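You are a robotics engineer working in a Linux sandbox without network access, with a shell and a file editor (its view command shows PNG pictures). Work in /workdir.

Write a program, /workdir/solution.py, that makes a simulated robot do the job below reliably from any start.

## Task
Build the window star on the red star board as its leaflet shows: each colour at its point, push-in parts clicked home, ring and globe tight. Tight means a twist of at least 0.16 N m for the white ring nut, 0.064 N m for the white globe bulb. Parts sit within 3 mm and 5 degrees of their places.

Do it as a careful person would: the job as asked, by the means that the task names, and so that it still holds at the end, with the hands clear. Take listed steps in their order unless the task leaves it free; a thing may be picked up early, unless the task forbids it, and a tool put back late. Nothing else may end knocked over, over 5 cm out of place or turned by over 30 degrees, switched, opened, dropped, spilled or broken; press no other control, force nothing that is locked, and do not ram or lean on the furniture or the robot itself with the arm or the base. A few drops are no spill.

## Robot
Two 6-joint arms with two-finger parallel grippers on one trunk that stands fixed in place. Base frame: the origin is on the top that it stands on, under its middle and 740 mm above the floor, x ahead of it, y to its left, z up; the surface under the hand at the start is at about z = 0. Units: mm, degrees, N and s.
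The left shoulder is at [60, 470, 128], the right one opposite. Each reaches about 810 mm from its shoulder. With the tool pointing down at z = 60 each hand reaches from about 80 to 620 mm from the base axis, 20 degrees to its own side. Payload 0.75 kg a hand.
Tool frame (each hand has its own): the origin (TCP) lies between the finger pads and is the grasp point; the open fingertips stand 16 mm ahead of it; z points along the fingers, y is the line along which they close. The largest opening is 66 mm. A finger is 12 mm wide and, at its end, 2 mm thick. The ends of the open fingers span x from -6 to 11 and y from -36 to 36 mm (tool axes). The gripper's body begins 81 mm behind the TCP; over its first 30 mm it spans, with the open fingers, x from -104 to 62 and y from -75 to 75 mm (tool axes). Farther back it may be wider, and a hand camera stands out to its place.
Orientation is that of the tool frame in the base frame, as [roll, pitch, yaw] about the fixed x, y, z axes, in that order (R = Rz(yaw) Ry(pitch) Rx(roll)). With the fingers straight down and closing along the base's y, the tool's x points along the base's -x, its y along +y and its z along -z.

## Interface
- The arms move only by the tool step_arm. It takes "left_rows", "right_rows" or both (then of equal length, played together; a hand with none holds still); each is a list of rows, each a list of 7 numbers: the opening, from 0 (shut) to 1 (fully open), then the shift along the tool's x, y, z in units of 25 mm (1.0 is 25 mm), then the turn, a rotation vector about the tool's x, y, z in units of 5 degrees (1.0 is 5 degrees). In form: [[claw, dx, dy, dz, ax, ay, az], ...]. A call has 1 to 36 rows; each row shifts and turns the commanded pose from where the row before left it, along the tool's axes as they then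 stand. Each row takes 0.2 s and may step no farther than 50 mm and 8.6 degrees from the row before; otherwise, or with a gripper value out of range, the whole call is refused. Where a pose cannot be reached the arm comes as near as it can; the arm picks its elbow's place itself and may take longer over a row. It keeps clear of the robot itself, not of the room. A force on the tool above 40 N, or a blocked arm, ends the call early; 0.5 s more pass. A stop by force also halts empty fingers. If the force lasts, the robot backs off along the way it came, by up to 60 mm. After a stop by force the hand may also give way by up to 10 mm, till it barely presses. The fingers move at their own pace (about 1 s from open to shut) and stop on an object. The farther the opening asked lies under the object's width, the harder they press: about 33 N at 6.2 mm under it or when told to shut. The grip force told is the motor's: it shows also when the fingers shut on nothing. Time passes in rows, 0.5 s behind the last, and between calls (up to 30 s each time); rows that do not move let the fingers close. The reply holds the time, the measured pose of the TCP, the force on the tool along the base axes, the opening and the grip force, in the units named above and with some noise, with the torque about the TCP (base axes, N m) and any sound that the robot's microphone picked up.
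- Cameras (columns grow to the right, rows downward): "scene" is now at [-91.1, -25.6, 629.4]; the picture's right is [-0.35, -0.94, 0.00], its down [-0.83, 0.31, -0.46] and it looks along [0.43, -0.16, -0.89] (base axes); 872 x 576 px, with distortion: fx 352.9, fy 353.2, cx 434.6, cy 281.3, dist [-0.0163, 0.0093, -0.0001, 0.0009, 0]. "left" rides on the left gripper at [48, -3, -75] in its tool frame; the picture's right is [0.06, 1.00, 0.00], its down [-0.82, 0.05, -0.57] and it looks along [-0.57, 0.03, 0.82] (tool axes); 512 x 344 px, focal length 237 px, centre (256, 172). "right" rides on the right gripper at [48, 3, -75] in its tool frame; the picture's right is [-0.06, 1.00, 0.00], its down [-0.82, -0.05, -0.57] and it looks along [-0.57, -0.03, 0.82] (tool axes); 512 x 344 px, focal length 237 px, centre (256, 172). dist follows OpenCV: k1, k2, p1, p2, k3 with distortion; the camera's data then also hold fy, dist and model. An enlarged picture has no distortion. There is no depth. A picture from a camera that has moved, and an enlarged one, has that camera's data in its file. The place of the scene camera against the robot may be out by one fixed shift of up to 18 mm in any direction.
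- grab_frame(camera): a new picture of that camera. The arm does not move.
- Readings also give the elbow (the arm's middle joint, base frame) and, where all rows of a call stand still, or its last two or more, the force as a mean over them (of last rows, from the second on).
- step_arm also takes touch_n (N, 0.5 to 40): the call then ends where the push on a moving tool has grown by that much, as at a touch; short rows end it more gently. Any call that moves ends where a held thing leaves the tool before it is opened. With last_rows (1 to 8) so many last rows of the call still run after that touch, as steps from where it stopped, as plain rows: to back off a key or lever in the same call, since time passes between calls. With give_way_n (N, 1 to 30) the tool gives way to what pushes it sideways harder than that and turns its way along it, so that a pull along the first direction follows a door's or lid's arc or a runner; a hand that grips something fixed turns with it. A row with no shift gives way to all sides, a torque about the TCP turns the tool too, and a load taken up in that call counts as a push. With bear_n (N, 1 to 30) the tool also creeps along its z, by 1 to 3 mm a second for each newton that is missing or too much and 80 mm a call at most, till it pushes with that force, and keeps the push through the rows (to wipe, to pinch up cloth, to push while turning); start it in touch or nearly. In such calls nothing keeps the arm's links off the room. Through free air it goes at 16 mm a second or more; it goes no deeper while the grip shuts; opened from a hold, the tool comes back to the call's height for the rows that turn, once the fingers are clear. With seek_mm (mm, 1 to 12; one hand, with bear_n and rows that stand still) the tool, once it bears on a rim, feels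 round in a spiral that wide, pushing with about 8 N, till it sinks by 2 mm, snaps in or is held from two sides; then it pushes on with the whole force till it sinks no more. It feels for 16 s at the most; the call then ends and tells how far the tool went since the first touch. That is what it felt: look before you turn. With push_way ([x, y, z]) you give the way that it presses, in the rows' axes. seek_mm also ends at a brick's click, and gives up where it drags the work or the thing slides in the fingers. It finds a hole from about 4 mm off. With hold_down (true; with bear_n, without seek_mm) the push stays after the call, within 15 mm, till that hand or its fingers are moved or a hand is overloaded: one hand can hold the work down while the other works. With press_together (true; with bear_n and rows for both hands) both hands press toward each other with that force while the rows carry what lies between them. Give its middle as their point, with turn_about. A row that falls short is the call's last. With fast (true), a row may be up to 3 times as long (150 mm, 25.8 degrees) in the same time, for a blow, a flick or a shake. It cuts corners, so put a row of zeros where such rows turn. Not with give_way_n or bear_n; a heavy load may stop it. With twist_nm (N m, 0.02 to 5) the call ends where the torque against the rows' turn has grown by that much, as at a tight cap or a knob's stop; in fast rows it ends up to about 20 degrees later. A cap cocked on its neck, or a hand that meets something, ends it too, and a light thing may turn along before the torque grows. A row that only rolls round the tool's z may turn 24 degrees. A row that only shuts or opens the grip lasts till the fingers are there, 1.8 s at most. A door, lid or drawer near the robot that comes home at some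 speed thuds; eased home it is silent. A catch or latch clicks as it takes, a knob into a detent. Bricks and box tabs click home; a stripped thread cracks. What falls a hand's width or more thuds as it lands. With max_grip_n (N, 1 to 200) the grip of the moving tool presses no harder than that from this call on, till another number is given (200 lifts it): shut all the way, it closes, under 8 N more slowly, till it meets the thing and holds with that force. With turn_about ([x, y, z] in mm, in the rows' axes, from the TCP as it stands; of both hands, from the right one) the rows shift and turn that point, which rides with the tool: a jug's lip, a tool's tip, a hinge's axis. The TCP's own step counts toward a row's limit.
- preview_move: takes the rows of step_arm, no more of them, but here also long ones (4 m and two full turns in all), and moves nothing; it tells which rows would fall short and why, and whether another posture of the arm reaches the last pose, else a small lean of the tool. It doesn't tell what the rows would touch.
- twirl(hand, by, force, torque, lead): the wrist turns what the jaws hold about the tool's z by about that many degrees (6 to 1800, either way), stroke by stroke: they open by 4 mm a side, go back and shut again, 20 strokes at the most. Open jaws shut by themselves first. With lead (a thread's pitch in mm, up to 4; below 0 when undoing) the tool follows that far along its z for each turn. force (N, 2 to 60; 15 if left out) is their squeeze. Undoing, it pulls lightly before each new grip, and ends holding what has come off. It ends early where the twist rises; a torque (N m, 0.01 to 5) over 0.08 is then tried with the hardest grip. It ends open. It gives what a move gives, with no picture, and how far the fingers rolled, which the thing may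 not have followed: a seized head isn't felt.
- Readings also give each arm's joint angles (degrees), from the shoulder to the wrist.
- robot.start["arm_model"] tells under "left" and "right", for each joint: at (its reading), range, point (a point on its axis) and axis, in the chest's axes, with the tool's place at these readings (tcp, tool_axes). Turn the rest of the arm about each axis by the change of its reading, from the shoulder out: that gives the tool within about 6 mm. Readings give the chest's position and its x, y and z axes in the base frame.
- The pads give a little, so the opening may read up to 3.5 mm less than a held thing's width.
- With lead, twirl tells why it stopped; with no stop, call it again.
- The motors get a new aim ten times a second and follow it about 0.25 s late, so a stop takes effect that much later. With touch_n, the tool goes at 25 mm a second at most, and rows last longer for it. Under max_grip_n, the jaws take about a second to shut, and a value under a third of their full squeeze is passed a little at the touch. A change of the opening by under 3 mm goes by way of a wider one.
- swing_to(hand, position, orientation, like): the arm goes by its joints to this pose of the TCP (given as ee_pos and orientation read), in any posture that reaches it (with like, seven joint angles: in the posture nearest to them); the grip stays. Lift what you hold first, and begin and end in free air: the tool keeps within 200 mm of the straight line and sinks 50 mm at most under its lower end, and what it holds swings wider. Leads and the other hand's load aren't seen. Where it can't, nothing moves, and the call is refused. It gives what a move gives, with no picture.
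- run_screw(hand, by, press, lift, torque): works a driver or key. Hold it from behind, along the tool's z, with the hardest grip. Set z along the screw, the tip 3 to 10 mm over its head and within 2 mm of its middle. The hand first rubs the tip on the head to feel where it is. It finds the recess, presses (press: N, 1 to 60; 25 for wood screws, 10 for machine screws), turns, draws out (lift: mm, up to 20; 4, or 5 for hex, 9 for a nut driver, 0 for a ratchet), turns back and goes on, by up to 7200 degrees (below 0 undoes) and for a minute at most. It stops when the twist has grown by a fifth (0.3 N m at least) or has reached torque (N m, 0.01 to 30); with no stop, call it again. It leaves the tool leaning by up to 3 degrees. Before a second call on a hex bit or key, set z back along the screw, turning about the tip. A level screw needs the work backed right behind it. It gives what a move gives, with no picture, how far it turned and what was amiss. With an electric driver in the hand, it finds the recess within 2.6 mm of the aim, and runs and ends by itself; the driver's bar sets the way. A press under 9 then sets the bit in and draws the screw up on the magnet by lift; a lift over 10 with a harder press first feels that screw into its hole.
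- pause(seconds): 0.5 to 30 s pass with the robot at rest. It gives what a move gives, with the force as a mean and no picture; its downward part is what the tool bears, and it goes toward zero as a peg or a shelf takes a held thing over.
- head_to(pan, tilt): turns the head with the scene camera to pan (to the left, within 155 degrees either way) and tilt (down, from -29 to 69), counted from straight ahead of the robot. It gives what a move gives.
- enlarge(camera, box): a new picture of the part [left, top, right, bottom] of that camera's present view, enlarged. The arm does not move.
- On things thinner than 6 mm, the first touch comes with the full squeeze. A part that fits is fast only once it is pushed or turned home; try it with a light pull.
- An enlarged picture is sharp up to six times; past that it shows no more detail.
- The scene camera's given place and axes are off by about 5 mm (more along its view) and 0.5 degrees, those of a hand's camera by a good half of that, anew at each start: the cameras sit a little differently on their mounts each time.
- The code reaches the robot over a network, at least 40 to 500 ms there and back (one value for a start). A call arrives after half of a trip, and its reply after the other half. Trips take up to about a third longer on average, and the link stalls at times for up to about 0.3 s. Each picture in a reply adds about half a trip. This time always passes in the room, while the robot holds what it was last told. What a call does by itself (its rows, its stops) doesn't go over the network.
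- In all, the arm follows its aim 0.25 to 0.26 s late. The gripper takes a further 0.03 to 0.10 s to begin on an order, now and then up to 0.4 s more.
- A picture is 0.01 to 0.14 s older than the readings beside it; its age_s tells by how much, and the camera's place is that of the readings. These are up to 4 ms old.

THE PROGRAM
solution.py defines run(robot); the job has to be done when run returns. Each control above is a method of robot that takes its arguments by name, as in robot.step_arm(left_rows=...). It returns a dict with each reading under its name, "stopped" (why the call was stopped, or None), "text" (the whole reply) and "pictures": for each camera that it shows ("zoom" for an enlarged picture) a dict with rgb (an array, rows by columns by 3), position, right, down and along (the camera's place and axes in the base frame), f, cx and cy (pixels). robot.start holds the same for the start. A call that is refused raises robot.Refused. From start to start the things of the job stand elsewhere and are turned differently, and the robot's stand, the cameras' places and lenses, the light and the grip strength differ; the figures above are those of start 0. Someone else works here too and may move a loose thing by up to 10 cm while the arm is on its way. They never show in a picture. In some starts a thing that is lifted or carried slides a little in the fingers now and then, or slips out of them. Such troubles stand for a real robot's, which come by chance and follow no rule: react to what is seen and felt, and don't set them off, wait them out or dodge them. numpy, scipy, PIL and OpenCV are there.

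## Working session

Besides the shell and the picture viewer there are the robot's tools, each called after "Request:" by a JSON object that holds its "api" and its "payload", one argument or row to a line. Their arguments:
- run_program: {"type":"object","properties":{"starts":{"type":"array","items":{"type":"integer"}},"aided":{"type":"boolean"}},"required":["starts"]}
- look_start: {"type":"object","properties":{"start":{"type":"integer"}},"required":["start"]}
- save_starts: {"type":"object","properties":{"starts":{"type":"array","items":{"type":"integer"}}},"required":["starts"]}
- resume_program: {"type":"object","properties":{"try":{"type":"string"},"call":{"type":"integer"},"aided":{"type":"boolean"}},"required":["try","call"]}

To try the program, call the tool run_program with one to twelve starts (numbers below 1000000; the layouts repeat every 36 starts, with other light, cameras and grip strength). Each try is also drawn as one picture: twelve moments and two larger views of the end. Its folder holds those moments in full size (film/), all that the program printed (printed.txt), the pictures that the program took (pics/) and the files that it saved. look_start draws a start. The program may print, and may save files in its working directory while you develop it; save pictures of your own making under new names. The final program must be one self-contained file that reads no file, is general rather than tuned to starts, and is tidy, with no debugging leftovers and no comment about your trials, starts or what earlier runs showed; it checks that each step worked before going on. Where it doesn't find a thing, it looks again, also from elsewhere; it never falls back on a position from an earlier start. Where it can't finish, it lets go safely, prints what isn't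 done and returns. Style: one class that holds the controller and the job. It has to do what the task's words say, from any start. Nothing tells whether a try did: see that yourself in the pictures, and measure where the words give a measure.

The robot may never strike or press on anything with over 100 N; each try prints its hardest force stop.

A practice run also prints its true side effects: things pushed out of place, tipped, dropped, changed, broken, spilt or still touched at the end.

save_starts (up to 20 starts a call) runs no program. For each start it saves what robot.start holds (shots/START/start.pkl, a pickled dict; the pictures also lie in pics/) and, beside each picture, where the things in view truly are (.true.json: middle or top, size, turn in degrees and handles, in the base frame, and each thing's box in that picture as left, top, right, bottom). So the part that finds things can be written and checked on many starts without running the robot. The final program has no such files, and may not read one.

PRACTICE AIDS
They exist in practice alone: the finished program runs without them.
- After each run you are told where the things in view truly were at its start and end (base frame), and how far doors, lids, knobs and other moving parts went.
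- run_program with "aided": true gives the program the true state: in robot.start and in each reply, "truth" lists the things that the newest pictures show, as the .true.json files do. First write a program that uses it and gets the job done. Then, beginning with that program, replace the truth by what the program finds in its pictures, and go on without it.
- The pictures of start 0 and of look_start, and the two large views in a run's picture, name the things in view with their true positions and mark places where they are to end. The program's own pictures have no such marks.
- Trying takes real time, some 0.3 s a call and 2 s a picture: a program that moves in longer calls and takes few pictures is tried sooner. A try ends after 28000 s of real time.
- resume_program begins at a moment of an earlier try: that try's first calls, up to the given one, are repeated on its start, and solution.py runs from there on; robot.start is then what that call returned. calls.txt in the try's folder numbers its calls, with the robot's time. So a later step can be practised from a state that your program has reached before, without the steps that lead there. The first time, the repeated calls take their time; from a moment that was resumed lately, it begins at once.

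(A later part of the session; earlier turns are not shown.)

View /workdir/tmp/ends.png

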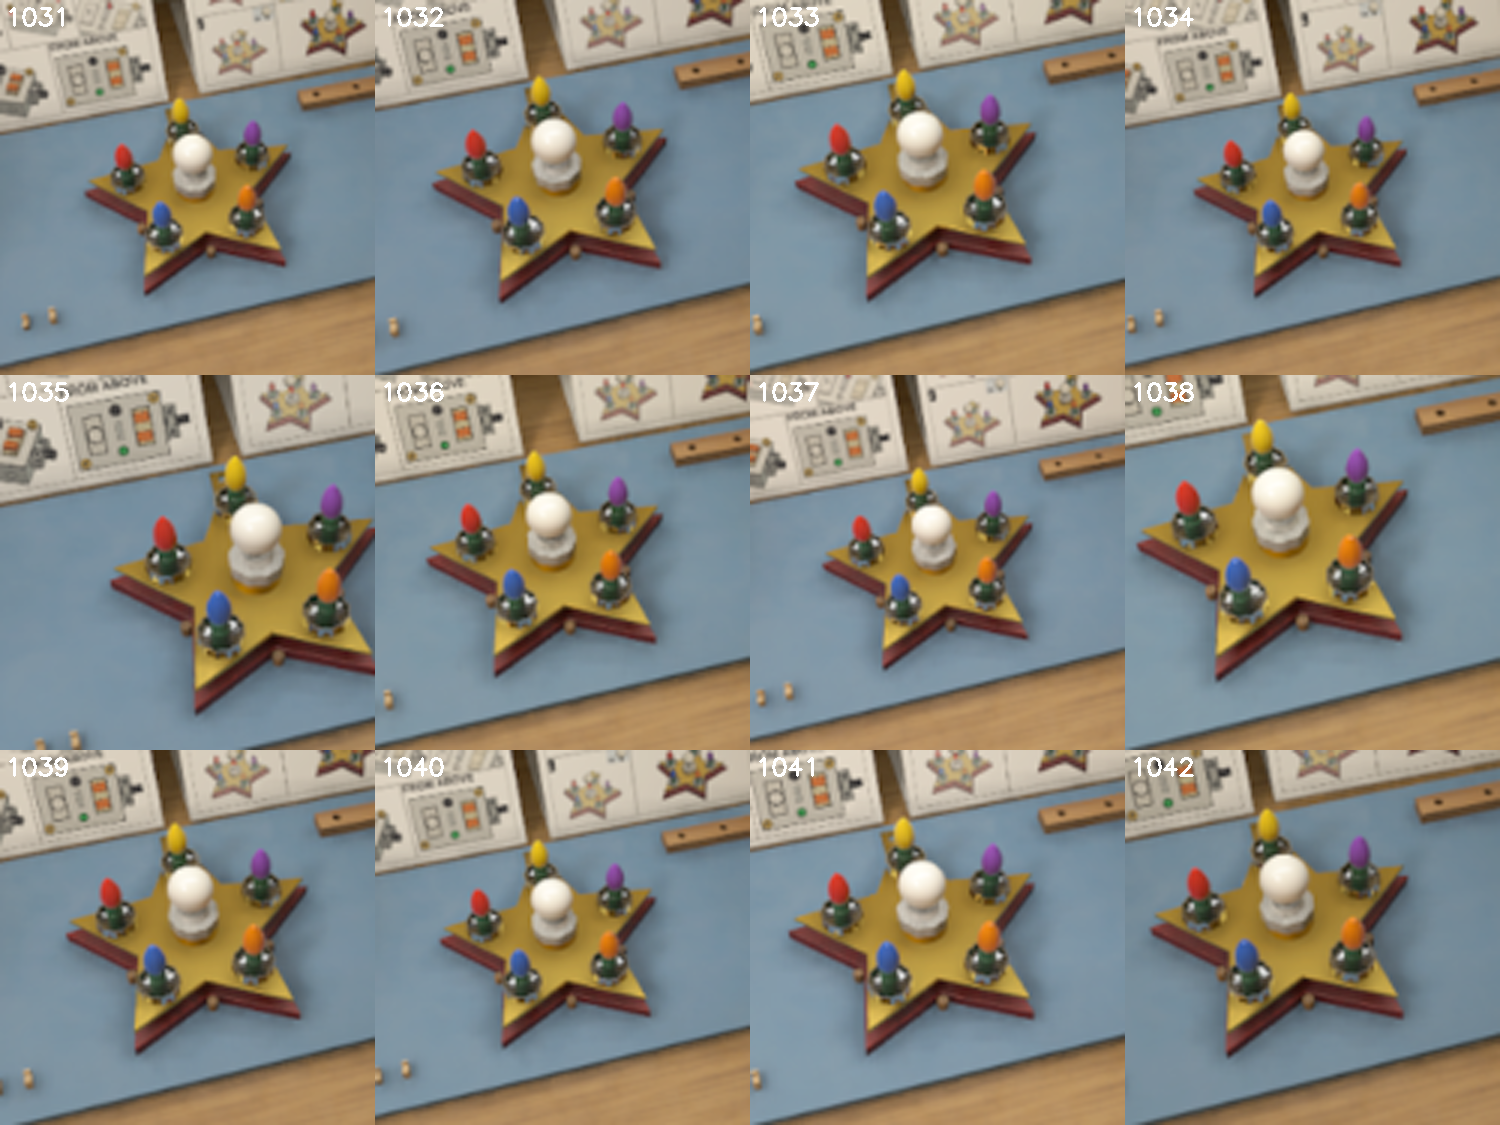

